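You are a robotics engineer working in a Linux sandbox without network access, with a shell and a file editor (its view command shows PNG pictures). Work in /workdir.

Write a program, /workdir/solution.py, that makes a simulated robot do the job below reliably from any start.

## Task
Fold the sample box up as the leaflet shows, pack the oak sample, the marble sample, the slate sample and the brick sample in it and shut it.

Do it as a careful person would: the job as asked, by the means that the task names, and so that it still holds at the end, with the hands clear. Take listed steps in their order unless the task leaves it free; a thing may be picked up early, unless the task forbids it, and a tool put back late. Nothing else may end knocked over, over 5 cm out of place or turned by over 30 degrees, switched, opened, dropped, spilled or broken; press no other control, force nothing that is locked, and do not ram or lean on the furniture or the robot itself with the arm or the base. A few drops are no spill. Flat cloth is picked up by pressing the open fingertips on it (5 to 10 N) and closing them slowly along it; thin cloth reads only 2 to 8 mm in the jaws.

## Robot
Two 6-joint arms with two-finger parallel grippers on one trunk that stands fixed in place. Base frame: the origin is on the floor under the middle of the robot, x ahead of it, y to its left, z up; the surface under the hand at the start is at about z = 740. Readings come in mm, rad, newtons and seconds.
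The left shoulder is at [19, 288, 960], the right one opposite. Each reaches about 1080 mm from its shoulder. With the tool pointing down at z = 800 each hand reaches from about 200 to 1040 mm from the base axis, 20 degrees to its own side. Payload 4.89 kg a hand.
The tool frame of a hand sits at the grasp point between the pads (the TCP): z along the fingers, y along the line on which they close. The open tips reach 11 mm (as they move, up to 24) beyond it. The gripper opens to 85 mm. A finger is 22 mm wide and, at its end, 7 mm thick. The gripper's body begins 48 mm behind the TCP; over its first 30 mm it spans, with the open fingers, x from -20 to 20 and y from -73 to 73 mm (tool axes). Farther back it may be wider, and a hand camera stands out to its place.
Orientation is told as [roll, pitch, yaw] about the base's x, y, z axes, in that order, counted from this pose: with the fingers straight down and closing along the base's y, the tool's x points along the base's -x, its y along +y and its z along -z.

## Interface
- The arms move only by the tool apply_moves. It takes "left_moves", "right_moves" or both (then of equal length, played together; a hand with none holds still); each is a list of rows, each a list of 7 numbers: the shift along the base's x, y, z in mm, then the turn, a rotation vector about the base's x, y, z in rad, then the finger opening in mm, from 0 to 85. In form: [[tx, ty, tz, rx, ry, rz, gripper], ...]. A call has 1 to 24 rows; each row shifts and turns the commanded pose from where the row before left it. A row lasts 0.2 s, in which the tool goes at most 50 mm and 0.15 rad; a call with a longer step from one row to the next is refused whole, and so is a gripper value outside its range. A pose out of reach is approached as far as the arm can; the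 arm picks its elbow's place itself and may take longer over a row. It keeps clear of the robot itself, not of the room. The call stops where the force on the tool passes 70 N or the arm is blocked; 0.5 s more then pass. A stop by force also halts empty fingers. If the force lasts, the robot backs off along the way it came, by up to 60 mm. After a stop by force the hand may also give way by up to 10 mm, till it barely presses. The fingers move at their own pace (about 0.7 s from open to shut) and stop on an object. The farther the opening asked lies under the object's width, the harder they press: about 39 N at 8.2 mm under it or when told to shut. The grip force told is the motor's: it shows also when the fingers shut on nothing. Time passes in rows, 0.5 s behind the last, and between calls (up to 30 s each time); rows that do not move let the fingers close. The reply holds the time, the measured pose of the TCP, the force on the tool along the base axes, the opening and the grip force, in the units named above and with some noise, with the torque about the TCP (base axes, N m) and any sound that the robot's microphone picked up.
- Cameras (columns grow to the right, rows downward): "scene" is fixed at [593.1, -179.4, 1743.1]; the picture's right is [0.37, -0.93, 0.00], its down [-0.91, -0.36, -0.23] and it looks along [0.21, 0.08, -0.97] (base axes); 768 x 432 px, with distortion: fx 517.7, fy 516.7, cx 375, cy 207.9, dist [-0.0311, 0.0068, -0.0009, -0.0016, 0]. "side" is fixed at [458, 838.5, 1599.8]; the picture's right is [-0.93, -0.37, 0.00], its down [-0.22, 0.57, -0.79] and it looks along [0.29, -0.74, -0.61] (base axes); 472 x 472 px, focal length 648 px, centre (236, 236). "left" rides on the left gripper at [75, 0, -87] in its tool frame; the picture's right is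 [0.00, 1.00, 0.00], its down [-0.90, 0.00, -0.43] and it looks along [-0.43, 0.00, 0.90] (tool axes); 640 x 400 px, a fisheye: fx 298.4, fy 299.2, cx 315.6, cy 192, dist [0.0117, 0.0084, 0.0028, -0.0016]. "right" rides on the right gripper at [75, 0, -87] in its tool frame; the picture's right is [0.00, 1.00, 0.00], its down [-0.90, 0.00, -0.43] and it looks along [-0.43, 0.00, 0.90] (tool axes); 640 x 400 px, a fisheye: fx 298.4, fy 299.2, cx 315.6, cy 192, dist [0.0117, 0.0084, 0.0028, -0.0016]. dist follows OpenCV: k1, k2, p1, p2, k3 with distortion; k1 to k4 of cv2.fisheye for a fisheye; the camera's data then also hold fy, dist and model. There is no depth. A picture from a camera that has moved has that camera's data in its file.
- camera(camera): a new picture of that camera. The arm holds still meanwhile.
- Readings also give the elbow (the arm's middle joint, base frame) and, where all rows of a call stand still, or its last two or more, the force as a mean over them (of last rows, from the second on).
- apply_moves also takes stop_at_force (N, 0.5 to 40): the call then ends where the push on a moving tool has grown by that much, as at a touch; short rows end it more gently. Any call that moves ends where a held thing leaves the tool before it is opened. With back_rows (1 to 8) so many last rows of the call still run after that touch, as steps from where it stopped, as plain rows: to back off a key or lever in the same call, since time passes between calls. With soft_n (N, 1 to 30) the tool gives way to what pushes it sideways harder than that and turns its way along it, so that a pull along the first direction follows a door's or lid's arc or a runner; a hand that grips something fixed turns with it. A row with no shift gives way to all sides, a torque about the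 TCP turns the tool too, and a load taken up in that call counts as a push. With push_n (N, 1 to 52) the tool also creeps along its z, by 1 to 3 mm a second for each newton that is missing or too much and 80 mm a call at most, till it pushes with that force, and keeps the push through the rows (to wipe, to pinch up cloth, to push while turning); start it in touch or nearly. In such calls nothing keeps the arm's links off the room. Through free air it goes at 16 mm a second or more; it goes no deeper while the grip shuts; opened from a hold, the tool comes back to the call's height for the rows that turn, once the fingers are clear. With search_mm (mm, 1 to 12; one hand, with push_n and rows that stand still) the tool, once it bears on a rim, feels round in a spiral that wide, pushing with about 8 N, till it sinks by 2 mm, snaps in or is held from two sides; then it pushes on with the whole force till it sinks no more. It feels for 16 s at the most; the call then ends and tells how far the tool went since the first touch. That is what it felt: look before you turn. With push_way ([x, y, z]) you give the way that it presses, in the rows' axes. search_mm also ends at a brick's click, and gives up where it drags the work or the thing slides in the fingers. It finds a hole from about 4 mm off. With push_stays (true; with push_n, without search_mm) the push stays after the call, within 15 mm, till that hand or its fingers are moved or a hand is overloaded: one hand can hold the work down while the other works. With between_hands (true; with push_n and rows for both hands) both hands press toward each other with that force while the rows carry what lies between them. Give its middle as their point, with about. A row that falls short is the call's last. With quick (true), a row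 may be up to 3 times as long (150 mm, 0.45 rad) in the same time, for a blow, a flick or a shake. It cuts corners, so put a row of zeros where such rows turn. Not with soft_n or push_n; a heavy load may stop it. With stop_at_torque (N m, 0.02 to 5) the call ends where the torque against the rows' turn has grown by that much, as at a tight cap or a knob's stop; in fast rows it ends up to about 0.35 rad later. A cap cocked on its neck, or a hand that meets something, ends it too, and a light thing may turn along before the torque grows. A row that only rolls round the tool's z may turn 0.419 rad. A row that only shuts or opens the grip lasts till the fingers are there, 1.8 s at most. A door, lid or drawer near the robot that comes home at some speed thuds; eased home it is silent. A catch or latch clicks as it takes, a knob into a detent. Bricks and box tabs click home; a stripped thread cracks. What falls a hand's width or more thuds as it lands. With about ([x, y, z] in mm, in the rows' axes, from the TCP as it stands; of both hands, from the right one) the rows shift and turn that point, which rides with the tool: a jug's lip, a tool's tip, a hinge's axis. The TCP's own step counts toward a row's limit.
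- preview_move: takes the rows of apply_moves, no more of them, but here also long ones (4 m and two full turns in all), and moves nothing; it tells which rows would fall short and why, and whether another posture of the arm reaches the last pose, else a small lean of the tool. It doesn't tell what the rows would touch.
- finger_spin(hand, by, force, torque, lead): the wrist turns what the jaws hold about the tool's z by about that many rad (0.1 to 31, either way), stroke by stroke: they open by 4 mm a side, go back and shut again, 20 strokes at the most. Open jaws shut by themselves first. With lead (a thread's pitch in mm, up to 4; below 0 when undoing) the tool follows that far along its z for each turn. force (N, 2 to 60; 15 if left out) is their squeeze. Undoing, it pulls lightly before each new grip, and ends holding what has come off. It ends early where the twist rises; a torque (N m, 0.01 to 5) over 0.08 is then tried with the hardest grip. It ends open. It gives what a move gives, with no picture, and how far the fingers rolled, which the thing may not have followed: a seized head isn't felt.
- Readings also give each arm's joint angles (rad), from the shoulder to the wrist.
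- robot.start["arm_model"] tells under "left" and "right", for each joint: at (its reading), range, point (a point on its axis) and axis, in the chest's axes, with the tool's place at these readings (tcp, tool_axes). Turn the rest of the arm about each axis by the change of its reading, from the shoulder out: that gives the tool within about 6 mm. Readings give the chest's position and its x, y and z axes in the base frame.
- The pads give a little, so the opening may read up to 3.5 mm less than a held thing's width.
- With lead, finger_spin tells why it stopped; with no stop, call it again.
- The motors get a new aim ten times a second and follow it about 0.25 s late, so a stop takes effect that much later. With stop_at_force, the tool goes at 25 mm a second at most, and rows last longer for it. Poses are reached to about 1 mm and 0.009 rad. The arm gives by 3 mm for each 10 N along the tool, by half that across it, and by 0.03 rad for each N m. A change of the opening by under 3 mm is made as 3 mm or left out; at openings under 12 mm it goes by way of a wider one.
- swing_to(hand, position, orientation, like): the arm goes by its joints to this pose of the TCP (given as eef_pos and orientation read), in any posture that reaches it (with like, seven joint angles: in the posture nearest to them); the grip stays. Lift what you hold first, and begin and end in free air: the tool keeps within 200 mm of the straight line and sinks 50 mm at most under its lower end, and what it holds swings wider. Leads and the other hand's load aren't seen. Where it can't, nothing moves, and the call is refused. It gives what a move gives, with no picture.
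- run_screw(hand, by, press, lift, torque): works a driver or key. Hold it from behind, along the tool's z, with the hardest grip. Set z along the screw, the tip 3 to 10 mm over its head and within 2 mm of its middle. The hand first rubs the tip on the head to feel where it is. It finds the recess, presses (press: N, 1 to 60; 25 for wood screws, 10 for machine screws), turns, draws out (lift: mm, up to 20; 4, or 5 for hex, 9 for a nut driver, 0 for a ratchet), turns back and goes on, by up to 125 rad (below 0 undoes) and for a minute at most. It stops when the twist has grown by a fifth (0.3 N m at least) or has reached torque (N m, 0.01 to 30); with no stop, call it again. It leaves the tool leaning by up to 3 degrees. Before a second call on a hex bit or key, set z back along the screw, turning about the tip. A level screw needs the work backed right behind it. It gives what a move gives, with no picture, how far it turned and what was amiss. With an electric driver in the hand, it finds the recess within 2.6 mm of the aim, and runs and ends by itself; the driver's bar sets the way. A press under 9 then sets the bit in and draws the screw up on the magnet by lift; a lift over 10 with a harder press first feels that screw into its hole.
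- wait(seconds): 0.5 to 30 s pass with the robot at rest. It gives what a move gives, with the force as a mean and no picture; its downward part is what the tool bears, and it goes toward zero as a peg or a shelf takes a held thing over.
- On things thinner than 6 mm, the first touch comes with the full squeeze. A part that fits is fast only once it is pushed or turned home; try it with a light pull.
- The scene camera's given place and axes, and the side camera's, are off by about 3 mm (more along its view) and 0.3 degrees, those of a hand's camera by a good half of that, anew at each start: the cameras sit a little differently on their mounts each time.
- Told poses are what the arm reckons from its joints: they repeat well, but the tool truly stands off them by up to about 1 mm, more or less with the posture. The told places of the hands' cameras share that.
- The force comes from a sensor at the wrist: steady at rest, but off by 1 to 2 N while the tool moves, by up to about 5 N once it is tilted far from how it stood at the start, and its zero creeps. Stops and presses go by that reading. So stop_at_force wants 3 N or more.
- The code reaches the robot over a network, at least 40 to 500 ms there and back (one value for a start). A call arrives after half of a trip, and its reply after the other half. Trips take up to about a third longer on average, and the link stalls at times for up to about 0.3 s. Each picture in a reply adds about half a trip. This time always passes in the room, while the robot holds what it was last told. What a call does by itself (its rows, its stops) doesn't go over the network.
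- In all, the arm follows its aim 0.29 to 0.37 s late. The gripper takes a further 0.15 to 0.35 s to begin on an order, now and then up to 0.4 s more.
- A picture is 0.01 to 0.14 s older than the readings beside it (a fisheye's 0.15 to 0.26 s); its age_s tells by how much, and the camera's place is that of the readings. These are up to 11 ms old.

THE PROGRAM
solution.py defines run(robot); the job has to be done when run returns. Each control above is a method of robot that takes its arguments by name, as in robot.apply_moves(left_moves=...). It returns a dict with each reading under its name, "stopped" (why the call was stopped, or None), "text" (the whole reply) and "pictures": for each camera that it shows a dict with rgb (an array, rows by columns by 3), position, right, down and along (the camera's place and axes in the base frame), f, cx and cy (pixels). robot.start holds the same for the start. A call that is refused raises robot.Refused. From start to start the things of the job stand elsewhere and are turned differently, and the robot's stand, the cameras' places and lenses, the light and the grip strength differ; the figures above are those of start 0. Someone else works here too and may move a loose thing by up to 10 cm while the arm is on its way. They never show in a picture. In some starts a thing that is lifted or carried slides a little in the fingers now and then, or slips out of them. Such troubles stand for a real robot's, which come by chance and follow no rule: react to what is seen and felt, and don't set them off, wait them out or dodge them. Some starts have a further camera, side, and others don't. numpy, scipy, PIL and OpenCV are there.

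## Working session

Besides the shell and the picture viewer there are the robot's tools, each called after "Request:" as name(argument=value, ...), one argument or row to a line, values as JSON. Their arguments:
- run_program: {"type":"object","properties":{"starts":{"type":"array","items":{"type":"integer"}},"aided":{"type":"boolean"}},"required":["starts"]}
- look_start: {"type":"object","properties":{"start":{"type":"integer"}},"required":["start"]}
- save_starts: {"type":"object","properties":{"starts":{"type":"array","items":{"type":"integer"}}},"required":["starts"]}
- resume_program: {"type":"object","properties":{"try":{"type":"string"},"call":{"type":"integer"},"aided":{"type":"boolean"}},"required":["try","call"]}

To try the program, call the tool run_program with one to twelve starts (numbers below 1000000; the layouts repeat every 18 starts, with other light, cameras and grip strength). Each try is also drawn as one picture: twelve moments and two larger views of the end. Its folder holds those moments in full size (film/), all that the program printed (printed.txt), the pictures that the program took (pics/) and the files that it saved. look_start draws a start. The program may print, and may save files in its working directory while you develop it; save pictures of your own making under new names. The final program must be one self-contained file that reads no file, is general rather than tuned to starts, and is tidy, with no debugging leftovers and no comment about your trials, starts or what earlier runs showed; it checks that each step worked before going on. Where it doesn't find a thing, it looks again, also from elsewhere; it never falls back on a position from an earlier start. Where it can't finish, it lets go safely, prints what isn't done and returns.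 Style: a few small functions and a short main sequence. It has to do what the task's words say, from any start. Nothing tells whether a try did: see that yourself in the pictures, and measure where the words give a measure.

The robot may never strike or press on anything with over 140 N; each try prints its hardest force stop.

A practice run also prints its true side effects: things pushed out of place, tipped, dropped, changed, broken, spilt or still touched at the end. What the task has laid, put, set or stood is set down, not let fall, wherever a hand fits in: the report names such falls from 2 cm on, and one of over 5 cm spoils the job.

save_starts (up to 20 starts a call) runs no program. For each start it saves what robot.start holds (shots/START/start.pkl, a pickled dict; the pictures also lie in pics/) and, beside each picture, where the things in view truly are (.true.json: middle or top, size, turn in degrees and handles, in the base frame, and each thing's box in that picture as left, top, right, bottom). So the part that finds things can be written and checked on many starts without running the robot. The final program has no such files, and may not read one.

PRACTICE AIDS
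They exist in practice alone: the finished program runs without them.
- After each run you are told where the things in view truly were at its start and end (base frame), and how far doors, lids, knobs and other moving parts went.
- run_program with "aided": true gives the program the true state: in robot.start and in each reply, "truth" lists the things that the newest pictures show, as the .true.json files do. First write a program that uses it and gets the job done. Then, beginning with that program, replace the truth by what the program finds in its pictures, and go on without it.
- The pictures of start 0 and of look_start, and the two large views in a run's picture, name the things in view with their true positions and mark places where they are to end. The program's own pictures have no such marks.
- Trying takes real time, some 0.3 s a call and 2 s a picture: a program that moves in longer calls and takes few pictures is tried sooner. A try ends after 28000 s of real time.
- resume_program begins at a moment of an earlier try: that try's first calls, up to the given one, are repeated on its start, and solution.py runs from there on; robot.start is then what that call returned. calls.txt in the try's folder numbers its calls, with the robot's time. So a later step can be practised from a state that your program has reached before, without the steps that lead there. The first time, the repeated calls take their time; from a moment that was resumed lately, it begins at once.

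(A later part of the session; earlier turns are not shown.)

```bash
cd /workdir; ls runs/028_start6 | tr '\n' ' '; head -12 runs/028_start6/printed.txt; f=$(find runs/028_start6 -name moves.txt); sed -n '1,22p;/^\[3\]/,$p' $f | cut -c1-230
```

```text
calls.txt film film.png moves.txt pics printed.txt solution.py states.json [0] raise the far side #0 t0
   fit#2 q0.95 [770.2  -2.3   6.2]  err [4.2 1.5 0.1]
   fit q0.53   fit#8 q0.96 [710.1 -71.1   0.6]  err [5.1 1.6 0.2]
   fit#8 q0.64 [702.4  86.4   4.8]  err [ -2.7 159.1   4.4]
   fit#14 q0.96 [703.7 -74.2   0.5]  err [4.9 2.1 0. ]
   fit#14 q0.64 [696.5  82.7   4.8]  err [ -2.4 159.1   4.2]
   fit#15 q0.96 [703.6 -74.3   0.6]  err [4.7 2.1 0. ]
   fit#17 q0.95 [698.9 -78.6   0.5] z741.6 err [ 0.  -2.4 -0.1]
   !! 19 ['right hand out of reach, approached as far as the arm can: row 22 (row 22: joint 6 at its end (1 is at the sho']
   fit#20 q0.97 [698.6 -76.6   0.4] z739.4 err [-0.2 -0.3 -0.1]
   fit#26 q0.96 [699.7 -78.4   0.3] z739.5 err [ 0.8 -2.1 -0.3]
   cal [699.3 -77.4 739.7] edge 649.8 0.0 err [ 0.5 -1.1 -0.3] [ 1.  -0.3 -0.2] [ 1.3 -0.1  1.9] [ 0.3  4.9 -1.7]
[0] raise the far side
1 2.3 apply_moves |F [-169.8 -428.8  269.2] F[-0.1 -0.2  0. ] g0.0 |K [-170.8  430.1  269.7] F[ 0.3 -1.1 -0.3] g0.0 
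3 8.3 apply_moves |F [ 40.  -44.9  83.9] F[-0.9  0.3  0.5] g0.0 |K [ 39.2 163.6  82.2] F[-0.5 -0.1  0.1] g0.0 
4 10.3 apply_moves |F [ 39.7 -43.8   8.7] F[-0.8 -0.   0.7] g0.0 |K [ 39.2 163.5   9.1] F[-0.5 -0.1  0.4] g0.0 
5 12.1 apply_moves |F [ 40.3 -42.6   2.9] F[-3.2  1.2  8. ] g0.0 |K [ 39.3 163.4   3.4] F[-2.   0.9  7.3] g0.0 
6 16.1 apply_moves |F [ -45.9 -117.4    3.2] F[2.  1.6 7.8] g0.0 |K [-22.8  88.2   3.8] F[1.8 2.9 6.1] g0.0 
7 21.3 apply_moves |F [-386.1 -389.9  265.7] F[-0.3 -0.4  0.2] g0.0 |K [-292.9  465.1  267.3] F[-0.5 -1.3 -1. ] g0.0 
9 26.6 apply_moves |F [ 39.7 -44.1  82.9] F[-0.1 -0.3  0.3] g0.0 |K [ 38.5 163.8  83.4] F[-0.4  0.4  0.4] g0.0 
10 27.9 apply_moves |F [ 40.  -42.6   8.8] F[-0.7 -0.6  0.6] g0.0 |K [ 40.8 162.7   8.3] F[-0.4  0.   1.2] g0.0 
11 29.7 apply_moves |F [ 39.7 -42.5   3.1] F[-2.  -0.7  6.9] g0.0 |K [ 40.5 162.8   3.5] F[-3.   0.   9.4] g0.0 
12 33.7 apply_moves |F [ 32.  -47.5   3. ] F[ 2.5 -0.1  7. ] g0.0 |K [ 34.  159.7   3.4] F[2.  3.3 8.8] g0.0 
13 38.9 apply_moves |F [-284.3 -356.7  266.1] F[0.  0.4 0.5] g0.0 |K [-276.1  502.5  265.3] F[-0.7 -0.3 -0.4] g0.0 
16 45.8 apply_moves |F [-276.8 -354.3  266.9] F[-0.4  0.1  0.2] g0.0 |K [ 93.7  58.9 159.2] F[ 0.2 -0.5 -1.6] g0.0 
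18 51.4 apply_moves |F [-278.2 -352.6  271.2] F[-0.3 -0.5  0.5] g0.0 |K [-268.9  507.7  270.1] F[ 0.3 -0.9 -1.2] g0.0 
19 56.5 apply_moves |F [-25.4  29.4 161.8] F[-0.6 -0.3  0.9] g0.0 |K [-268.3  507.9  270.4] F[ 0.1 -0.9 -0.1] g0.0 ['right hand out of reach, approached as far as the arm can: row 22 (row 22: joint 6 at its end (1 is at the sho']
21 62.6 apply_moves |F [ 29.6 -29.2  47.5] F[-0.3  0.4  0.5] g0.0 |K [-268.3  507.6  270.4] F[ 0.2 -0.9 -0.6] g0.0 
22 63.5 apply_moves |F [ 30.  -28.8  14.1] F[-0.7  0.   0.4] g0.0 |K [-268.4  507.6  270.4] F[ 0.1 -0.7 -1.2] g0.0 
23 66.7 apply_moves |F [ 29.4 -29.2   2.4] F[-1.7 -0.3  4.8] g0.0 |K [-268.4  507.6  270.5] F[-0.  -0.6 -1.2] g0.0 
24 68.1 apply_moves |F [ 29.6 -29.1 100.3] F[-0.5  0.   0.1] g0.0 |K [-268.2  507.6  270.4] F[-0.6 -0.5 -1.1] g0.0 
25 70.0 apply_moves |F [ 93.6  59.3 159.3] F[-0.7  0.2 -0.2] g0.0 |K [-268.3  507.7  270.4] F[-0.6 -0.7 -0.7] g0.0 
27 74.6 apply_moves |F [106.1  -0.4  18.2] F[-0.2  0.7  1.1] g64.3 |K [-101.    44.5    8.5] F[-0.3  0.1  0.3] g0.0 
28 76.8 apply_moves |F [106.   -0.2  18. ] F[-0.3  0.8  1.1] g64.3 |K [-101.4   44.3   -1.4] F[0.5 0.7 2.6] g0.0 
[3] fold the near front ear
61 151.6 apply_moves |F [-124.6 -101.8   13.7] F[-0.9  0.1  0.9] g0.0 |K [10.2 45.5  3.9] F[ 0.6  1.5 31.4] g0.0 
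62 157.0 apply_moves |F [-57.8 -61.5  13.8] F[-0.6 -0.3  0.4] g0.0 |K [10.1 45.5  3.8] F[ 0.5  1.  31. ] g0.0 
63 160.6 wait |F [-57.8 -61.5  13.8] F[-0.5  0.1  0.7] g0.0 |K [10.1 45.4  3.9] F[ 0.5  1.2 31.4] g0.0 
64 163.6 apply_moves |F [ -63.4 -119.1   13. ] F[-1.   0.1  0.7] g0.0 |K [10.1 45.4  3.9] F[ 0.7  1.7 31.1] g0.0 
65 164.8 wait |F [ -63.5 -119.1   12.8] F[-1.   0.3  0.7] g0.0 |K [10.1 45.5  3.8] F[ 0.5  1.1 31.4] g0.0 
66 165.9 apply_moves |F [ -63.6 -119.4   69.6] F[-1.  -0.2  0.4] g0.0 |K [10.1 45.4  3.9] F[ 0.7  1.6 30.7] g0.0 
[4] fold the far front ear
68 168.3 apply_moves |F [ 123.9 -101.7   12.9] F[-1.4  0.   0.9] g0.0 |K [10.  45.5  3.9] F[ 1.1  1.3 29.8] g0.0 
69 173.7 apply_moves |F [ 57.5 -61.4  13.3] F[-1.6 -0.4  0.8] g0.0 |K [ 9.9 45.4  3.9] F[ 1.   1.  29.5] g0.0 
70 177.3 wait |F [ 57.6 -61.4  13.4] F[-1.6  0.1  0.8] g0.0 |K [ 9.9 45.4  3.9] F[ 1.   1.  29.5] g0.0 
71 180.3 apply_moves |F [  63.4 -119.1   13. ] F[-1.3  0.7  1.2] g0.0 |K [ 9.9 45.4  3.9] F[ 1.2  1.1 29.2] g0.0 
72 181.5 wait |F [  63.3 -119.    13. ] F[-1.3  0.6  1.1] g0.0 |K [ 9.8 45.4  3.9] F[ 0.8  1.1 29.4] g0.0 
73 182.6 apply_moves |F [  62.9 -118.5   68.9] F[-1.2  0.   0.6] g0.0 |K [ 9.8 45.4  3.9] F[ 1.3  1.1 28.9] g0.0 
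[5] raise the front wall
75 186.4 apply_moves |F [ -70.5 -120.3  -23.1] F[-3.4 -0.7  1.1] g0.0 |K [ 9.8 45.4  3.9] F[ 0.3  0.9 29.7] g0.0 
76 190.2 apply_moves |F [ -66.2 -101.7   28.8] F[-1.3 -3.7 -1.2] g0.0 |K [ 9.9 45.4  3.9] F[ 0.8  1.  29.3] g0.0 
77 193.8 wait |F [ -66.2 -101.6   28.9] F[-1.7 -3.3 -0.9] g0.0 |K [ 9.9 45.4  3.9] F[ 0.9  1.  29.3] g0.0 
78 196.0 apply_moves |F [ -70.  -125.2    6.6] F[-0.6 -0.4  0.6] g0.0 |K [ 9.8 45.4  3.9] F[ 0.4  1.4 29.7] g0.0 
79 197.2 wait |F [ -70.  -125.1    6.7] F[-0.7 -0.4  0.4] g0.0 |K [ 9.8 45.4  3.9] F[ 0.9  1.1 29.5] g0.0 
80 199.1 apply_moves |F [-120.6 -160.1  106.5] F[-1.3 -0.5  0.5] g0.0 |K [ 9.8 45.4  3.9] F[ 1.2  1.8 29.1] g0.0 
[6] crease the inner wall
82 202.6 apply_moves |F [   0.5 -159.6   22. ] F[-1.3  0.3  1.8] g0.0 |K [ 9.8 45.4  3.9] F[ 0.1  1.2 30.1] g0.0 
83 204.3 apply_moves |F [   0.  -117.2   68. ] F[-1.4 -0.8  0.3] g0.0 |K [ 9.8 45.4  3.9] F[ 0.9  0.8 29.4] g0.0 
84 207.7 apply_moves |F [  1.4 -57.8  43.7] F[-5.1 -4.5 12.8] g0.0 |K [ 9.7 45.4  3.9] F[ 1.4  0.9 28.8] g0.0 
85 212.4 wait |F [  1.4 -57.8  42.7] F[-2.7 -3.6  9.8] g0.0 |K [ 9.7 45.4  3.9] F[ 1.2  1.4 29.1] g0.0 
86 215.3 apply_moves |F [  0.1 -99.5  73.6] F[-1.5  0.   1.2] g0.0 |K [ 9.7 45.5  3.9] F[ 0.5  1.7 29.5] g0.0 
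87 216.5 wait |F [  0.1 -99.4  73.6] F[-1.6 -0.1  0.9] g0.0 |K [ 9.7 45.4  3.9] F[ 0.5  1.3 29.6] g0.0 
88 217.7 apply_moves |F [   0.5 -129.9  110.8] F[-1.2 -0.1  0.9] g0.0 |K [ 9.7 45.4  3.9] F[ 0.6  2.1 29.3] g0.0 
[7] roll and lock the front wall
90 219.7 apply_moves |F [   0.5 -128.8   48.1] F[-1.4 -0.6  1. ] g42.0 |K [ 9.7 45.4  3.9] F[ 0.5 -0.2 29.2] g0.0 
91 221.4 apply_moves |F [  1.  -77.1  32.7] F[-1.1  0.3  5.3] g42.4 |K [ 9.7 45.4  3.9] F[ 0.6  1.3 29.2] g0.0 
92 222.8 apply_moves |F [  0.6 -76.7  29.5] F[-2.5  0.6  5.3] g37.6 |K [ 9.7 45.4  3.9] F[ 0.6  0.7 29.5] g0.0 
93 224.2 apply_moves |F [  0.8 -78.1  26.4] F[-1.8 -0.1  5.3] g32.9 |K [ 9.7 45.4  3.9] F[ 0.3  1.4 29.4] g0.0 
94 225.9 apply_moves |F [  0.7 -78.3  23.1] F[-1.5  1.8  5.6] g30.4 |K [ 9.6 45.4  3.9] F[ 0.3  1.3 29.6] g0.0 
95 227.7 apply_moves |F [  0.9 -79.6  21.4] F[-0.6  4.   4.2] g24.8 |K [ 9.6 45.4  3.9] F[ 0.2  0.8 29.4] g0.0 
96 229.5 apply_moves |F [  0.7 -81.5  21.4] F[-1.1  4.4  0.3] g20.8 |K [ 9.6 45.3  3.9] F[ 0.1  0.6 29.6] g0.0 
97 231.3 apply_moves |F [  0.5 -83.8  21.8] F[-0.7  9.7  0.4] g16.8 |K [ 9.7 44.8  4.1] F[ 0.3 -0.2 29.4] g0.0 
98 233.0 apply_moves |F [ -0.1 -84.3  21.9] F[-0.3  9.5 -4. ] g16.3 |K [ 9.5 44.3  4.1] F[-0.4 -1.2 29.5] g0.0 
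99 234.8 apply_moves |F [ -0.1 -84.7  23.8] F[-1.2  9.  -7.4] g16.1 |K [ 9.2 44.2  4.4] F[-0.4 -1.7 30.4] g0.0 
100 237.7 apply_moves |F [  0.  -84.4  24.6] F[0.6 2.2 2.5] g30.0 |K [ 9.1 44.2  4. ] F[-0.2 -1.5 29.6] g0.0 
101 239.0 apply_moves |F [  0.5 -88.5  88.3] F[-0.7  0.2  0.6] g29.5 |K [ 9.1 44.2  4. ] F[-0.5 -1.5 29.8] g0.0 
102 240.5 apply_moves |F [  0.1 -88.3 207.8] F[-1.   0.4  0.6] g29.5 |K [ 9.1 44.2  4. ] F[-0.2 -1.2 29.4] g0.0 
103 242.9 apply_moves |F [   0.4 -128.6   47.6] F[-1.3  0.   0.8] g41.5 |K [ 9.1 44.2  4.1] F[-0.5 -2.  29.4] g0.0 
104 244.7 apply_moves |F [  0.9 -78.7  33.4] F[-2.2 -1.9  5.2] g44.9 |K [ 9.  44.3  4. ] F[-0.6 -1.3 29.7] g0.0 
105 246.8 apply_moves |F [  1.3 -78.   29.9] F[-1.4 -1.8  4.9] g40.4 |K [ 9.  44.3  4.1] F[-0.5 -1.1 29.7] g0.0 
106 248.2 apply_moves |F [  1.4 -79.8  28. ] F[-0.1 -4.2  8.1] g36.4 |K [ 9.  44.3  4.1] F[-0.3 -1.1 29.3] g0.0 
107 249.3 apply_moves |F [  1.4 -82.4  25.4] F[-1.  -7.2  9.6] g34.8 |K [ 9.  44.4  4.1] F[-0.2 -0.7 29.2] g0.0 
108 251.2 apply_moves |F [  1.4 -84.5  25.3] F[ -4.1 -10.6  12.7] g31.6 |K [ 9.  44.6  4.1] F[ 0.1 -0.5 29.2] g0.0 
109 252.4 apply_moves |F [  1.5 -85.6  27.9] F[-4.7 -7.4 15.3] g26.4 |K [ 9.  44.7  4.1] F[ 0.1 -0.4 29.1] g0.0 
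110 254.2 apply_moves |F [  1.7 -85.8  33.1] F[-5.9  2.5 24.2] g16.8 |K [ 9.  44.7  4.1] F[ 0.6 -0.8 28.4] g0.0 
111 255.9 apply_moves |F [  1.5 -85.1  34. ] F[-3.8  5.9 21.4] g14.8 |K [ 9.  44.7  4.1] F[ 0.6 -1.  28.7] g0.0 
112 257.7 apply_moves |F [  1.5 -84.8  34.3] F[-2.7  6.9 17. ] g13.9 |K [ 9.  44.6  4.1] F[ 0.2 -0.9 28.9] g0.0 
113 260.9 apply_moves |F [  1.8 -82.4  41. ] F[-1.4 -0.4  6.7] g30.4 |K [ 9.  44.6  4.1] F[-0.3 -0.6 29.4] g0.0 
114 262.0 apply_moves |F [  0.8 -88.9  88.2] F[-0.7  0.2  0.5] g30.0 |K [ 9.  44.6  4.1] F[-0.6 -0.4 29.6] g0.0 
115 263.6 apply_moves |F [  1.2 -88.6 207.7] F[-1.2 -0.2  0.5] g30.0 |K [ 9.  44.6  4.1] F[-0.4 -0.5 29.4] g0.0 
116 266.0 apply_moves |F [   1.3 -128.6   47.8] F[-1.4  0.   1.2] g42.0 |K [ 9.  44.6  4.1] F[-0.5 -1.  29.6] g0.0 
117 267.7 apply_moves |F [  0.7 -79.9  33.4] F[-0.8 -6.3  5.4] g45.1 |K [ 9.  44.7  4.1] F[-0.6 -0.2 29.8] g0.0 
118 269.8 apply_moves |F [  0.6 -82.1  31.6] F[ -2.7 -13.3   8.6] g41.2 |K [ 9.2 45.   4. ] F[-0.3  1.4 29.3] g0.0 
119 271.8 apply_moves |F [  0.9 -84.2  30.9] F[ -3.5 -16.4  15.5] g39.1 |K [ 9.2 45.3  4. ] F[-0.1  2.2 29.4] g0.0 
120 273.5 apply_moves |F [  0.7 -86.6  28.6] F[ -5.1 -17.2  17.8] g37.6 |K [ 9.1 45.9  3.7] F[ 0.1  3.2 29.7] g0.0 
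121 274.7 apply_moves |F [  0.7 -88.4  27.8] F[ -3.9 -20.6  18.5] g36.0 |K [ 9.3 46.1  3.7] F[ 0.1  3.7 29.3] g0.0 
122 276.5 apply_moves |F [  0.8 -89.5  28.4] F[ -3.4 -16.4  17.2] g34.0 |K [ 9.3 46.3  3.7] F[ 0.1  3.9 29.3] g0.0 
123 278.9 apply_moves |F [  1.  -89.2  30.4] F[-4.3 -5.6 18. ] g32.4 |K [ 9.3 46.4  3.7] F[ 0.1  3.6 29.1] g0.0 
124 281.0 apply_moves |F [  1.1 -86.   39.7] F[-5.3  1.6 33.3] g9.2 |K [ 9.3 46.4  3.7] F[ 1.4  2.4 28.3] g0.0 
125 284.3 apply_moves |F [  1.4 -86.4  41. ] F[-1.2  0.1  1.2] g30.0 |K [ 9.2 46.4  3.7] F[-0.7  3.5 29.9] g0.0 
126 285.5 apply_moves |F [ -0.8 -88.1  84.4] F[-1.1  0.1  0.1] g30.0 |K [ 9.2 46.3  3.7] F[-0.8  3.9 30. ] g0.0 
127 287.7 apply_moves |F [ -0.2 -88.3  83.8] F[-1.1  0.3  0.7] g0.0 |K [ 9.2 46.3  3.7] F[-0.6  3.6 29.8] g0.0 
128 288.6 apply_moves |F [ -1.  -87.8  48.1] F[-1.4  0.2  1.4] g0.0 |K [ 9.2 46.3  3.7] F[-1.   3.5 30.6] g0.0 
129 290.6 apply_moves |F [  0.1 -87.3  41.9] F[-3.3 -0.1 11.5] g0.0 |K [ 9.2 46.3  3.7] F[ 0.   3.2 29.2] g0.0 
130 292.6 apply_moves |F [  0.1 -87.3  40.9] F[-9.8  0.  40.4] g0.0 |K [ 9.2 46.2  3.7] F[ 1.5  2.8 29.8] g0.0 
131 293.8 apply_moves |F [ -0.4 -88.3  72.3] F[-0.9  0.4  0.5] g0.0 |K [ 9.2 46.2  3.7] F[ 0.1  3.7 29.6] g0.0 
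132 295.7 apply_moves |F [ 88.2 -40.3 139.8] F[-1.   0.7  0.2] g0.0 |K [ 9.2 46.2  3.7] F[-0.6  3.4 30. ] g0.0 
134 297.9 apply_moves |F [103.2 -20.2 189.1] F[-0.8  0.5  0.5] g0.0 |K [ 9.2 46.1  3.7] F[-0.5  3.2 29.9] g0.0 
136 299.9 apply_moves |F [109.  -20.8 297. ] F[-0.7  0.9  0.5] g0.0 |K [ 9.2 46.1  3.7] F[-0.1  3.6 29.6] g0.0 ['right hand out of reach, approached as far as the arm can: row 4 (row 4: joint 3 at its end (1 is at the shoul']
138 301.7 apply_moves |F [109.4 -20.7 296. ] F[-0.7  0.8  0.7] g0.0 |K [  6.4  67.6 103.1] F[-0.6  0.4  0.3] g0.0 
```

```bash
cd /workdir; ls; ls src dev runs; wc -l src/*.py; cat src/a_head.py src/b_see.py
```

```text
dev
pics
runs
shots
solution.py
src
start0
v
dev:
base.py
col.py
dbg.py
dry.py
e1.py
e2.py
e3.py
e4.py
e5.py
e6.py
e7.py
e8.py
e9.py
grid.py
mk.py
mk.sh
reach.py
s2.py
s3.py
steps.py
t1.py
t2.py
t3.py
t4.py
vis.py

runs:
002_start0
003_start2
004_start2
005_start2
006_start2
007_start2
008_start2
009_start2
010_start2
011_start2
012_start0
013_start0
014_start0
015_start0
016_start0
017_start0
018_start0
019_start0
020_start0
021_start0
022_start0
023_start0
024_start0
025_start0
026_start0
027_start0
028_start6

src:
a_head.py
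b_see.py
c_arms.py
d_find.py
e_fold.py
f_pack.py
  169 src/a_head.py
  141 src/b_see.py
  129 src/c_arms.py
   88 src/d_find.py
  241 src/e_fold.py
  196 src/f_pack.py
  964 total
"""Fold a die-cut mailer box, pack four samples in it and shut it.

Lengths are in mm and angles in degrees. The box frame has its origin on the table under the middle of the
box's floor, x away from the robot and y toward the lid. The hand at the front wall's end is called F, the one
at the lid's end K. If the lid lies to the robot's right, the frame is mirrored and the hands swap parts.

Flat card cannot be lifted off the table, so the blank is folded where it overhangs the table's edge, with one
hand holding its floor down. Creases spring back, so each panel is bent well past the angle that it is to keep.
"""
from contextlib import suppress

import cv2
import numpy as np
from scipy.optimize import minimize
from scipy.spatial.transform import Rotation

X, Y, Z = np.eye(3)
DOWN = np.diag([-1.0, 1.0, -1.0])    # the tool's axes with the fingers straight down
END = {'F': -1, 'K': 1}              # the end of the box, along y, from which each hand works
SIDE = {'far': 1, 'near': -1}        # the box's sides, along x

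HALF = 1.35                          # half the thickness of the card
FLOOR_X, FLOOR_Y = 86.5, 91.5        # hinges of the sides and of the end walls
WALL, WALL_TOP, LID, LID_X = 39.1, 6.7, 172.8, 82.3    # from hinge to hinge
WORK_DEPTH, WORK_Y = 47, -75         # where the floor's middle is to lie: behind the edge, and toward K
GOOD_FIT = 0.7

SAMPLE, SAMPLE_TOP = 48, 21          # a sample's side, and the height of its top in the tray
SPOTS = [(31, -31), (31, 35), (-31, -31), (-31, 35)]
# Colours are log red/green, log blue/green and log green, each less the table's.
SAMPLE_COLOURS = {'oak': (0.30, -0.35, -0.26), 'marble': (0.045, 0.0, 0.11),
                  'slate': (0.02, 0.05, -0.77), 'brick': (0.47, -0.10, -0.66)}
LABEL_COLOUR = (0.045, 0.0, 0.1)


class Failed(Exception):
    """A step did not work."""


class Slipped(Failed):
    """The fingers lost what they held."""


def require(condition, trouble):
    if not condition:
        raise Failed(trouble)


# ---------------------------------------------------------------- geometry

def sin(a):
    return np.sin(np.radians(a))


def cos(a):
    return np.cos(np.radians(a))


def turn(axis, a):
    return cv2.Rodrigues(np.radians(a) * axis)[0]


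def finger_reach(opening):
    """How far the fingertips stand beyond the TCP."""
    return np.sqrt(57.5 ** 2 - (opening / 2 - 5.7) ** 2) - 33


def tool_pose(point, lean, opening=0, offset=(0, 0, 0)):
    """The TCP's position, axes and opening that bring the fingertips' middle, plus offset in tool axes, to point."""
    axes = lean @ DOWN
    return point - axes @ (offset + finger_reach(opening) * Z), axes, opening


def shifted(pose, by=0, opening=None):
    return pose[0] + by, pose[1], pose[2] if opening is None else opening


def blank():
    """The panels of the flat blank: name -> parent, way outward from the hinge, outline starting on the hinge."""
    def strip(y0, half0, y1, half1):
        return [(-half0, y0), (half0, y0), (half1, y1), (-half1, y1)]

    panels = {
        'floor': (None, Y, strip(-91.5, 86.5, 91.5, 86.5)),
        'front wall': ('floor', -Y, strip(-91.5, 86.5, -130.6, 86.5)),
        'wall top': ('front wall', -Y, strip(-130.6, 84, -137.3, 84)),
        'inner wall': ('wall top', -Y, strip(-137.3, 84, -175, 81)),
        'back wall': ('floor', Y, strip(91.5, 86.5, 130.6, 86.5)),
        'lid': ('back wall', Y, strip(130.6, 82.3, 303.4, 82.3)),
        'flap': ('lid', Y, strip(303.4, 78, 334, 66))}
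    for where, s in SIDE.items():
        side = f'{where} side'
        for name, parent, way, outline in (
                ('side', 'floor', s * X, [(86.5, -88), (125.5, -88), (125.5, 88), (86.5, 88)]),
                ('front ear', side, -Y, [(88.5, -88), (123.5, -88), (123.5, -120), (112, -137.5), (88.5, -137.5)]),
                ('back ear', side, Y, [(88.5, 88), (123.5, 88), (123.5, 113), (112, 133), (88.5, 133)]),
                ('wing', 'lid', s * X, [(82.3, 135), (100, 146), (111.5, 168), (111.5, 283), (82.3, 293)])):
            panels[f'{where} {name}'] = (parent, way, [(s * x, y) for x, y in outline])
    return panels


PANELS = blank()


class Table:
    """The height of the top, and its near edge: the line through (edge, 0) that is turned by yaw from y."""

    def __init__(self):
        self.z, self.edge, self.yaw = 740.0, 600.0, 0.0

    def depth(self, points):
        """How far behind the edge the points lie."""
        return (points[..., 0] - self.edge) * cos(self.yaw) + points[..., 1] * sin(self.yaw)

    def point(self, depth, y, height=0):
        return np.array([self.edge + (depth - y * sin(self.yaw)) / cos(self.yaw), y, self.z + height])


class Box:
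    """Where the box lies, how far each panel is folded, and which of the SPOTS are taken."""

    def __init__(self, table):
        self.table, self.origin, self.yaw, self.mirror = table, table.point(0, 0), 0.0, 1
        self.folds, self.taken = dict.fromkeys(PANELS, 0.0), []

    def take(self, other):
        self.origin, self.yaw, self.mirror, self.folds = other.origin, other.yaw, other.mirror, dict(other.folds)

    def moved(self, shift=0, spin=0):
        other = Box(self.table)
        other.take(self)
        other.origin, other.yaw = self.origin + shift, self.yaw + spin
        return other

    @property
    def axes(self):
        return turn(Z, self.yaw) * [1, self.mirror, 1]

    def world(self, points):
        return self.origin + np.asarray(points) @ self.axes.T

    def local(self, points):
        return (points - self.origin) @ self.axes

    def tip(self, point, lean, opening=0, offset=(0, 0, 0)):
        """As tool_pose, with the point and the lean given in the box frame."""
        position, axes, _ = tool_pose(self.world(point), self.axes @ lean, opening, offset)
        return position, axes * [1, self.mirror, 1], opening

    def solids(self):
        """The corners of each panel in the base frame."""
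        frames = {None: (np.eye(3), HALF * Z)}
        for name, (parent, way, outline) in PANELS.items():
            axes, shift = frames[parent]
            folded = axes @ turn(way[1] * X - way[0] * Y, self.folds[name])
            shift = shift + (axes - folded) @ [*outline[0], 0]
            frames[name] = folded, shift
            corners = np.array([(x, y, z) for x, y in outline for z in (-HALF, HALF)])
            yield self.world(corners @ folded.T + shift)


def outer_face(radius, a):
    """A point on the outer face of a panel folded by a: its run outward from the hinge, and its rise over it."""
    return radius * cos(a) + HALF * sin(a), radius * sin(a) - HALF * cos(a)


def on_lid(wall, lid, x, along, inside=0):
    """A point along the lid from its hinge and off its inner face, with the back wall and the lid so folded."""
    return [x, FLOOR_Y, HALF] + turn(X, wall) @ (WALL * Y + turn(X, lid) @ [0, along, inside])


# ---------------------------------------------------------------- pictures

def project(cam, points):
    """The pixels at which a camera shows points of the base frame."""
    x, y, z = ((points - cam['position']) @ cam[axis] for axis in ('right', 'down', 'along'))
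    if cam.get('model') == 'fisheye':
        radius = np.hypot(x, y) + 1e-9
        angle = np.arctan2(radius, z)
        scale = angle * np.polyval([*cam['dist'][::-1], 1], angle ** 2) / radius
        u, v = x * scale, y * scale
    else:
        k1, k2, p1, p2, k3 = cam.get('dist', np.zeros(5))
        x, y = x / z, y / z
        r2 = x * x + y * y
        scale = np.polyval([k3, k2, k1, 1], r2)
        u = x * scale + 2 * p1 * x * y + p2 * (r2 + 2 * x * x)
        v = y * scale + 2 * p2 * x * y + p1 * (r2 + 2 * y * y)
    return np.dstack([cam['cx'] + cam['f'] * u, cam['cy'] + cam.get('fy', cam['f']) * v]).astype(np.float32)


def grid(middle, yaw, half, step):
    """Points of a level plane; the first index runs along its x, the second along its y."""
    x, y = (np.arange(-h, h + step / 2, step) for h in half)
    along_x, along_y, _ = turn(Z, yaw).T
    return middle + x[:, None, None] * along_x + y[None, :, None] * along_y


def colours_at(cam, points):
    """Log red/green, log blue/green and log green at a grid's points. What is out of view is black."""
    rgb = cv2.remap(cam['rgb'], project(cam, points), None, cv2.INTER_LINEAR)
    red, green, blue = cv2.split(np.log(rgb.astype(np.float32) + 4))
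    return np.dstack([red - green, blue - green, green])


def table_colour(cam, table):
    """The colour of the bare table: the bright part of it that is least warm."""
    colours = colours_at(cam, grid(table.point(170, 0), table.yaw, (160, 500), 5)).reshape(-1, 3)
    colours = colours[colours[:, 2] > np.percentile(colours[:, 2], 97) - 0.7]
    warmth = colours[:, 0] - colours[:, 1]
    return np.median(colours[warmth < np.percentile(warmth, 15) + 0.1], axis=0)


def find_edge(cam, table):
    """Set the table's near edge to the line behind which its colour begins. Tells whether there is one."""
    bare, lines = table_colour(cam, table), []
    for yaw in np.arange(-15, 15.1, 0.5):
        points = grid(np.array([table.edge, 0, table.z]), yaw, (180, 450), 2)
        colours = colours_at(cam, points) - bare
        share = ((np.abs(colours[..., 0] - colours[..., 1]) < 0.14) & (colours[..., 2] > -0.6)).mean(axis=1)
        rise = np.convolve(share, [1, 1, 1, 0, -1, -1, -1], 'valid') / 3
        lines.append((rise.max(), table.edge + (2 * (rise.argmax() + 3) - 180) / cos(yaw), yaw))
    rise, edge, yaw = max(lines)
    if rise > 0.25:
        table.edge, table.yaw = edge, yaw
    return rise > 0.25


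def card_map(cam, table, points):
    """+1 where a grid shows card, -1 where it shows table, 0 in the dark and off the table."""
    colours = colours_at(cam, points) - table_colour(cam, table)
    card = np.clip((colours[..., 0] - colours[..., 1] - 0.17) / 0.1, -1, 1)
    return (card * (colours[..., 2] > -0.9) * (table.depth(points) > 8)).astype(np.float32)


def silhouette(cam, box, points):
    """The part of a grid that the box hides from the camera."""
    mask = np.zeros(points.shape[:2], np.uint8)
    steps = np.array([points[0, 1], points[1, 0]]) - points[0, 0]
    to_cells = np.linalg.pinv(steps)
    for corners in box.solids():
        rays = corners - cam['position']
        on_plane = cam['position'] + rays * (points[0, 0, 2] - cam['position'][2]) / np.minimum(rays[:, 2:], -20)
        cv2.fillConvexPoly(mask, cv2.convexHull(np.int32((on_plane - points[0, 0]) @ to_cells * 16)), 1, shift=4)
    return mask


def fit_box(cam, box, hinges=(), ways=(X, Y)):
    """Fit the box's silhouette to a picture: fold the named hinges, and turn it and shift it along the ways, if any.

    Returns the fitted box and how well its outline parts card from table, 1 at best."""
    points = grid(box.world([0, 80, 0]), box.yaw + 1.5, (230, 400), 0.7)
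    card = card_map(cam, box.table, points)

    def changed(by):
        other = box.moved(by[len(hinges):-1] @ ways, 0.3 * by[-1]) if ways else box.moved()
        other.folds.update({name: box.folds[name] + change for name, change in zip(hinges, by)})
        return other

    def cost(by):
        mask = silhouette(cam, changed(by), points)
        return -cv2.mean(card, mask)[0] * cv2.countNonZero(mask)

    by = np.zeros(len(hinges) + len(ways) + bool(ways))
    for size in (8, -2):
        simplex = np.vstack([by, by + size * np.eye(len(by))])
        by = minimize(cost, by, method='Nelder-Mead', options=dict(initial_simplex=simplex, xatol=0.1, fatol=50)).x
    mask = silhouette(cam, changed(by), points)
    rim = cv2.morphologyEx(mask, cv2.MORPH_GRADIENT, np.ones((25, 25))) > 0
    agreement = (card * (2.0 * mask - 1))[rim]
    return changed(by), agreement.sum() / max(np.abs(agreement).sum(), 3000)


def search_box(cam, box, mirror):
    """Search the table for the box, turned any way. Returns as fit_box does."""
    step, half = 4, 360
    points = grid(box.table.point(200, 0), 0, (200 + half, 400 + half), step)
    card = card_map(cam, box.table, points) * (np.abs(points[..., 1]) < 560)
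    matches = []
    for yaw in range(-90, 90, 3):
        trial = box.moved(box.table.point(80, 0) - box.origin, yaw - box.yaw)
        trial.mirror = mirror
        shape = silhouette(cam, trial, grid(trial.origin, 0, (half, half), step))
        _, score, _, (j, i) = cv2.minMaxLoc(cv2.matchTemplate(card, np.float32(shape), cv2.TM_CCORR))
        matches.append((score, trial.moved(points[i + half // step, j + half // step] - trial.origin)))
    return fit_box(cam, max(matches, key=lambda match: match[0])[1])


def match_sample(cam, table, name, middle, half, step):
    """Find a sample's top, level with middle, by its colour, its label and its four edges: score, place, yaw."""
    bare, weights = table_colour(cam, table), np.float32([2.5, 2.5, 1])
    side, across = round(SAMPLE / 2 / step), max(1, round(2 / step))
    x, y = (np.mgrid[1 - side:side, 1 - side:side] * step)[..., None]
    top = np.float32(np.where((np.abs(x + 11.5) < 6.5) & (np.abs(y) < 16.5), LABEL_COLOUR, SAMPLE_COLOURS[name]))
    tops = [np.rot90(cv2.GaussianBlur(top, (0, 0), 2 / step) * weights, k).copy() for k in range(4)]
    matches = []
    for yaw in range(-45, 45, 2 * step):
        points = grid(middle, yaw, (np.hypot(*half) + SAMPLE / 2,) * 2, step)
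        colours = np.float32(colours_at(cam, points) - bare) * weights
        blurred = cv2.GaussianBlur(colours, (0, 0), 1.5 / step)
        misfit = np.min([cv2.matchTemplate(blurred, top, cv2.TM_SQDIFF) for top in tops], axis=0) / x.size
        score = np.pad(np.exp(-misfit / 0.08), side - 1) * (np.abs(points - middle)[..., :2] <= half).all(axis=2)
        for axis, window in ((0, (2 * side - 5, 1)), (1, (1, 2 * side - 5))):
            smooth = cv2.blur(colours, window)
            edge = np.linalg.norm(np.roll(smooth, across, axis) - np.roll(smooth, -across, axis), axis=2)
            edge = np.clip(edge / 0.5, 0.1, 1) if step > 1 else edge / 0.5
            score *= (np.roll(edge, side, axis) * np.roll(edge, -side, axis)) ** 0.25
        best = np.unravel_index(score.argmax(), score.shape)
        matches.append((score[best], points[best], yaw))
    return max(matches, key=lambda match: match[0])
```

```bash
cd /workdir; cat src/c_arms.py src/d_find.py
```

```text
# ---------------------------------------------------------------- arms

def row(start, goal):
    """The row of apply_moves that leads from one pose to another."""
    spin = Rotation.from_matrix(goal[1] @ start[1].T).as_rotvec()
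    return np.concatenate([goal[0] - start[0], spin, [goal[2]]])


class Arms:
    """Leads the hands F and K through poses (position, axes, opening), and feels and looks with them."""

    def __init__(self, robot, box):
        self.robot, self.box, self.reading = robot, box, robot.start
        self.aims = {self.side(hand): (*self.measured(hand), 85) for hand in END}
        self.camera_shifts = {}

    def side(self, hand):
        return 'left' if END[hand] * self.box.mirror > 0 else 'right'

    def read(self, hand, name):
        return self.reading.get(f'{self.side(hand)}_{name}')

    def aim(self, hand):
        return self.aims[self.side(hand)]

    def measured(self, hand):
        lean = Rotation.from_euler('xyz', self.read(hand, 'orientation')).as_matrix()
        return np.array(self.read(hand, 'eef_pos'), float), lean @ DOWN

    def fingertips(self, hand):
        """Where the fingertips' middle is, in the box frame."""
        position, axes = self.measured(hand)
        return self.box.local(position + axes[:, 2] * finger_reach(self.read(hand, 'opening')))

    def holds_down(self, hand):
        return bool(self.read(hand, 'still pressing with'))

    def paths(self, ways, step):
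        """Cut the hands' ways into steps that a row can make, the same number for each hand."""
        paths = {hand: [self.aim(hand)] for hand in ways}
        for goals in zip(*ways.values()):
            legs = [row(path[-1], goal) for path, goal in zip(paths.values(), goals)]
            count = int(max(max(np.linalg.norm(leg[:3]) / step, np.linalg.norm(leg[3:6]) / 0.13) for leg in legs)) + 1
            for path, leg in zip(paths.values(), legs):
                position, axes, _ = path[-1]
                path += [(position + t * leg[:3], Rotation.from_rotvec(t * leg[3:6]).as_matrix() @ axes, leg[6])
                         for t in np.arange(1, count + 1) / count]
        return paths

    def move(self, step=40, **options):
        """Take F, K or both through their lists of poses. Tells whether stop_at_force ended the move."""
        paths = self.paths({hand: options.pop(hand) for hand in END if hand in options}, step)
        for first in range(0, max(map(len, paths.values())) - 1, 24):
            parts = {hand: path[first:first + 25] for hand, path in paths.items()}
            rows = {f'{self.side(hand)}_moves': [row(*leg).tolist() for leg in zip(part, part[1:])]
                    for hand, part in parts.items()}
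            self.reading = self.robot.apply_moves(**rows, **options)
            stopped = self.reading['stopped']
            for hand, part in parts.items():
                adrift = stopped or 'push_n' in options
                self.aims[self.side(hand)] = (*self.measured(hand), part[-1][2]) if adrift else part[-1]
            if stopped and 'left the tool' in stopped:
                raise Slipped(stopped)
            if stopped:
                require('stop_at_force' in options, stopped)
                return True
        return False

    def travel(self, **options):
        """As move, ending in free air, where the measured pose shows what the commanded one has become."""
        self.move(**options)
        for hand in END.keys() & options.keys():
            found = (*self.measured(hand), self.aim(hand)[2])
            off = row(self.aim(hand), found)
            if np.linalg.norm(off[:3]) > 1.3 or np.linalg.norm(off[3:6]) > 0.012:
                self.aims[self.side(hand)] = found

    def lift(self, hand, height):
        self.travel(**{hand: [shifted(self.aim(hand), height * Z)]})

    def grip(self, hand, opening):
        self.move(**{hand: [shifted(self.aim(hand), opening=opening)] * 4})
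        return self.read(hand, 'opening')

    def press(self, hands, force, rows=5, **options):
        self.move(**{hand: [self.aim(hand)] * rows for hand in hands}, push_n=force, push_way=[0, 0, -1], **options)

    def feel(self, hand, seconds=0.5):
        """Stand still; returns the mean force on the hand."""
        self.reading = self.robot.wait(seconds=seconds)
        return np.array(self.read(hand, 'mean force') or self.read(hand, 'ft_force'))

    def park(self):
        """Raise both hands and take them aside, out of the fixed camera's view of the table."""
        raised = {hand: shifted(self.aim(hand), max(0, self.box.table.z + 230 - self.aim(hand)[0][2]) * Z)
                  for hand in END}
        self.travel(**{hand: [raised[hand], tool_pose(np.array([430, 430 * end * self.box.mirror, 1010]), np.eye(3))]
                       for hand, end in END.items()})

    def picture(self, camera):
        """A picture, with the camera's place corrected and a hand's own fingers blacked out."""
        cam = dict(self.robot.camera(camera=camera)['pictures'][camera])
        cam['axes'] = np.array([cam['right'], cam['down'], cam['along']])
        cam['position'] = cam['position'] + self.camera_shifts.get(camera, np.zeros(3)) @ cam['axes']
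        if camera in self.aims:
            cam['rgb'] = cam['rgb'].copy()
            cam['rgb'][int(cam['cy']) + 25:] = 0
        return cam

    def look_from(self, hand, pose):
        self.travel(**{hand: [pose] * 3})
        return self.picture(self.side(hand))

    def look_down(self, hand, point, yaw=0):
        """A picture taken with the hand's camera at a point of the box frame."""
        offset = (75, 0, -87 - finger_reach(0))
        return self.look_from(hand, self.box.tip(point, turn(Z, yaw) @ turn(Y, 8), 0, offset))

    def overviews(self):
        """Pictures of the whole workplace: from the fixed camera, then from high up with each hand."""
        self.park()
        yield self.picture('scene')
        for hand, end in END.items():
            above = self.box.table.point(110, 80 * end * self.box.mirror, 320)
            cam = self.look_from(hand, tool_pose(above, turn(Y, -10)))
            self.park()
            yield cam


# ---------------------------------------------------------------- finding and placing the blank

def find_blank(arms, box):
    for cam in arms.overviews():
        if find_edge(cam, box.table):
            seen, quality = max((search_box(cam, box, mirror) for mirror in (1, -1)), key=lambda fit: fit[1])
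            if quality > GOOD_FIT:
                return box.take(seen)
    raise Failed('the blank is not to be seen')


def find_box(arms, box):
    """Find the box again, wherever it has been moved to."""
    for cam in arms.overviews():
        seen, quality = search_box(cam, box, box.mirror)
        if quality > GOOD_FIT:
            return box.take(seen)
    raise Failed('the box is not to be seen')


def locate(arms, box, hinges=(), height=260):
    """Measure the box's place and the named folds closely, with F's camera."""
    for point in ([30, -40, height], [45, -20, height + 50]):
        seen, quality = fit_box(arms.look_down('F', point), box, hinges)
        if quality > GOOD_FIT:
            return box.take(seen)
        if not arms.holds_down('K'):
            find_box(arms, box)
    raise Failed('the box does not look as it should')


def drag(arms, box, shift, spin):
    """Slide the blank over the table under both hands' shut fingers."""
    def fingers(boxes, z):
        return {hand: [holder(at, hand, 40, y, z, 15) for at in boxes] for hand, y in (('F', -50), ('K', 170))}

    arms.travel(**fingers([box], 80))
    arms.travel(**fingers([box], 7))
    arms.press('FK', 8, push_stays=True)
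    way = [box.moved(t * shift, t * spin) for t in np.linspace(0, 1.08, 17)[1:]]
    arms.move(**fingers(way, 2 * HALF), push_n=8, push_way=[0, 0, -1])


def place_blank(arms, box):
    """Bring the blank square to the table's edge, with its near side and part of its floor hanging over."""
    for _ in range(7):
        find_blank(arms, box)
        goal = box.table.point(WORK_DEPTH, WORK_Y * box.mirror)
        shift, spin = goal - box.origin, box.table.yaw - box.yaw
        if abs(box.table.depth(box.origin) - WORK_DEPTH) < 4 and abs(shift[1]) < 10 and abs(spin) < 2:
            return
        share = min(1, 35 / max(abs(spin), 1))
        drag(arms, box, share * shift, share * spin)
    raise Failed('the blank does not stay at the edge')


def calibrate(arms, box):
    """Feel the table's height, and learn from the blank how far each camera is off its told place."""
    def sight(hand, yaw):
        cam = arms.look_down(hand, [35, 60, 280], yaw)
        seen, quality = fit_box(cam, box, ways=(X, Y, Z))
        require(quality > GOOD_FIT, 'the blank is not where it was')
        return cam['axes'], seen

    arms.camera_shifts = {}
    scene = arms.picture('scene')
    scene_box = fit_box(scene, box)[0] if find_edge(scene, box.table) else box
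    lid_axes, lid_seen = sight('K', 0)
    arms.park()
    turned_axes, turned_seen = sight('F', -160)
    arms.travel(F=[box.tip([30, -30, 150], np.eye(3)), box.tip([30, -30, 15], np.eye(3))])
    arms.press('F', 6, rows=12)
    table_z = box.world(arms.fingertips('F'))[2] - 2 * HALF
    arms.lift('F', 100)
    axes, seen = sight('F', 0)

    # A camera's error turns with the hand, so two sights from opposite sides tell it from the blank's place.
    level = (turned_axes.T @ axes)[:2, :2]
    error = np.linalg.solve(level - np.eye(2), (seen.origin - turned_seen.origin)[:2])
    origin = np.array([*(seen.origin[:2] + error), table_z])
    shifts = {arms.side('F'): axes @ (origin - seen.origin), arms.side('K'): lid_axes @ (origin - lid_seen.origin),
              'scene': scene['axes'] @ ((origin - scene_box.origin) * [1, 1, 0])}
    require(max(np.linalg.norm(shifts[side]) for side in arms.aims) < 12, 'the blank has been moved')
    box.table.edge += box.table.depth(origin) - box.table.depth(scene_box.origin)
    box.table.z, arms.camera_shifts = table_z, shifts
    box.take(seen.moved(origin - seen.origin))
```

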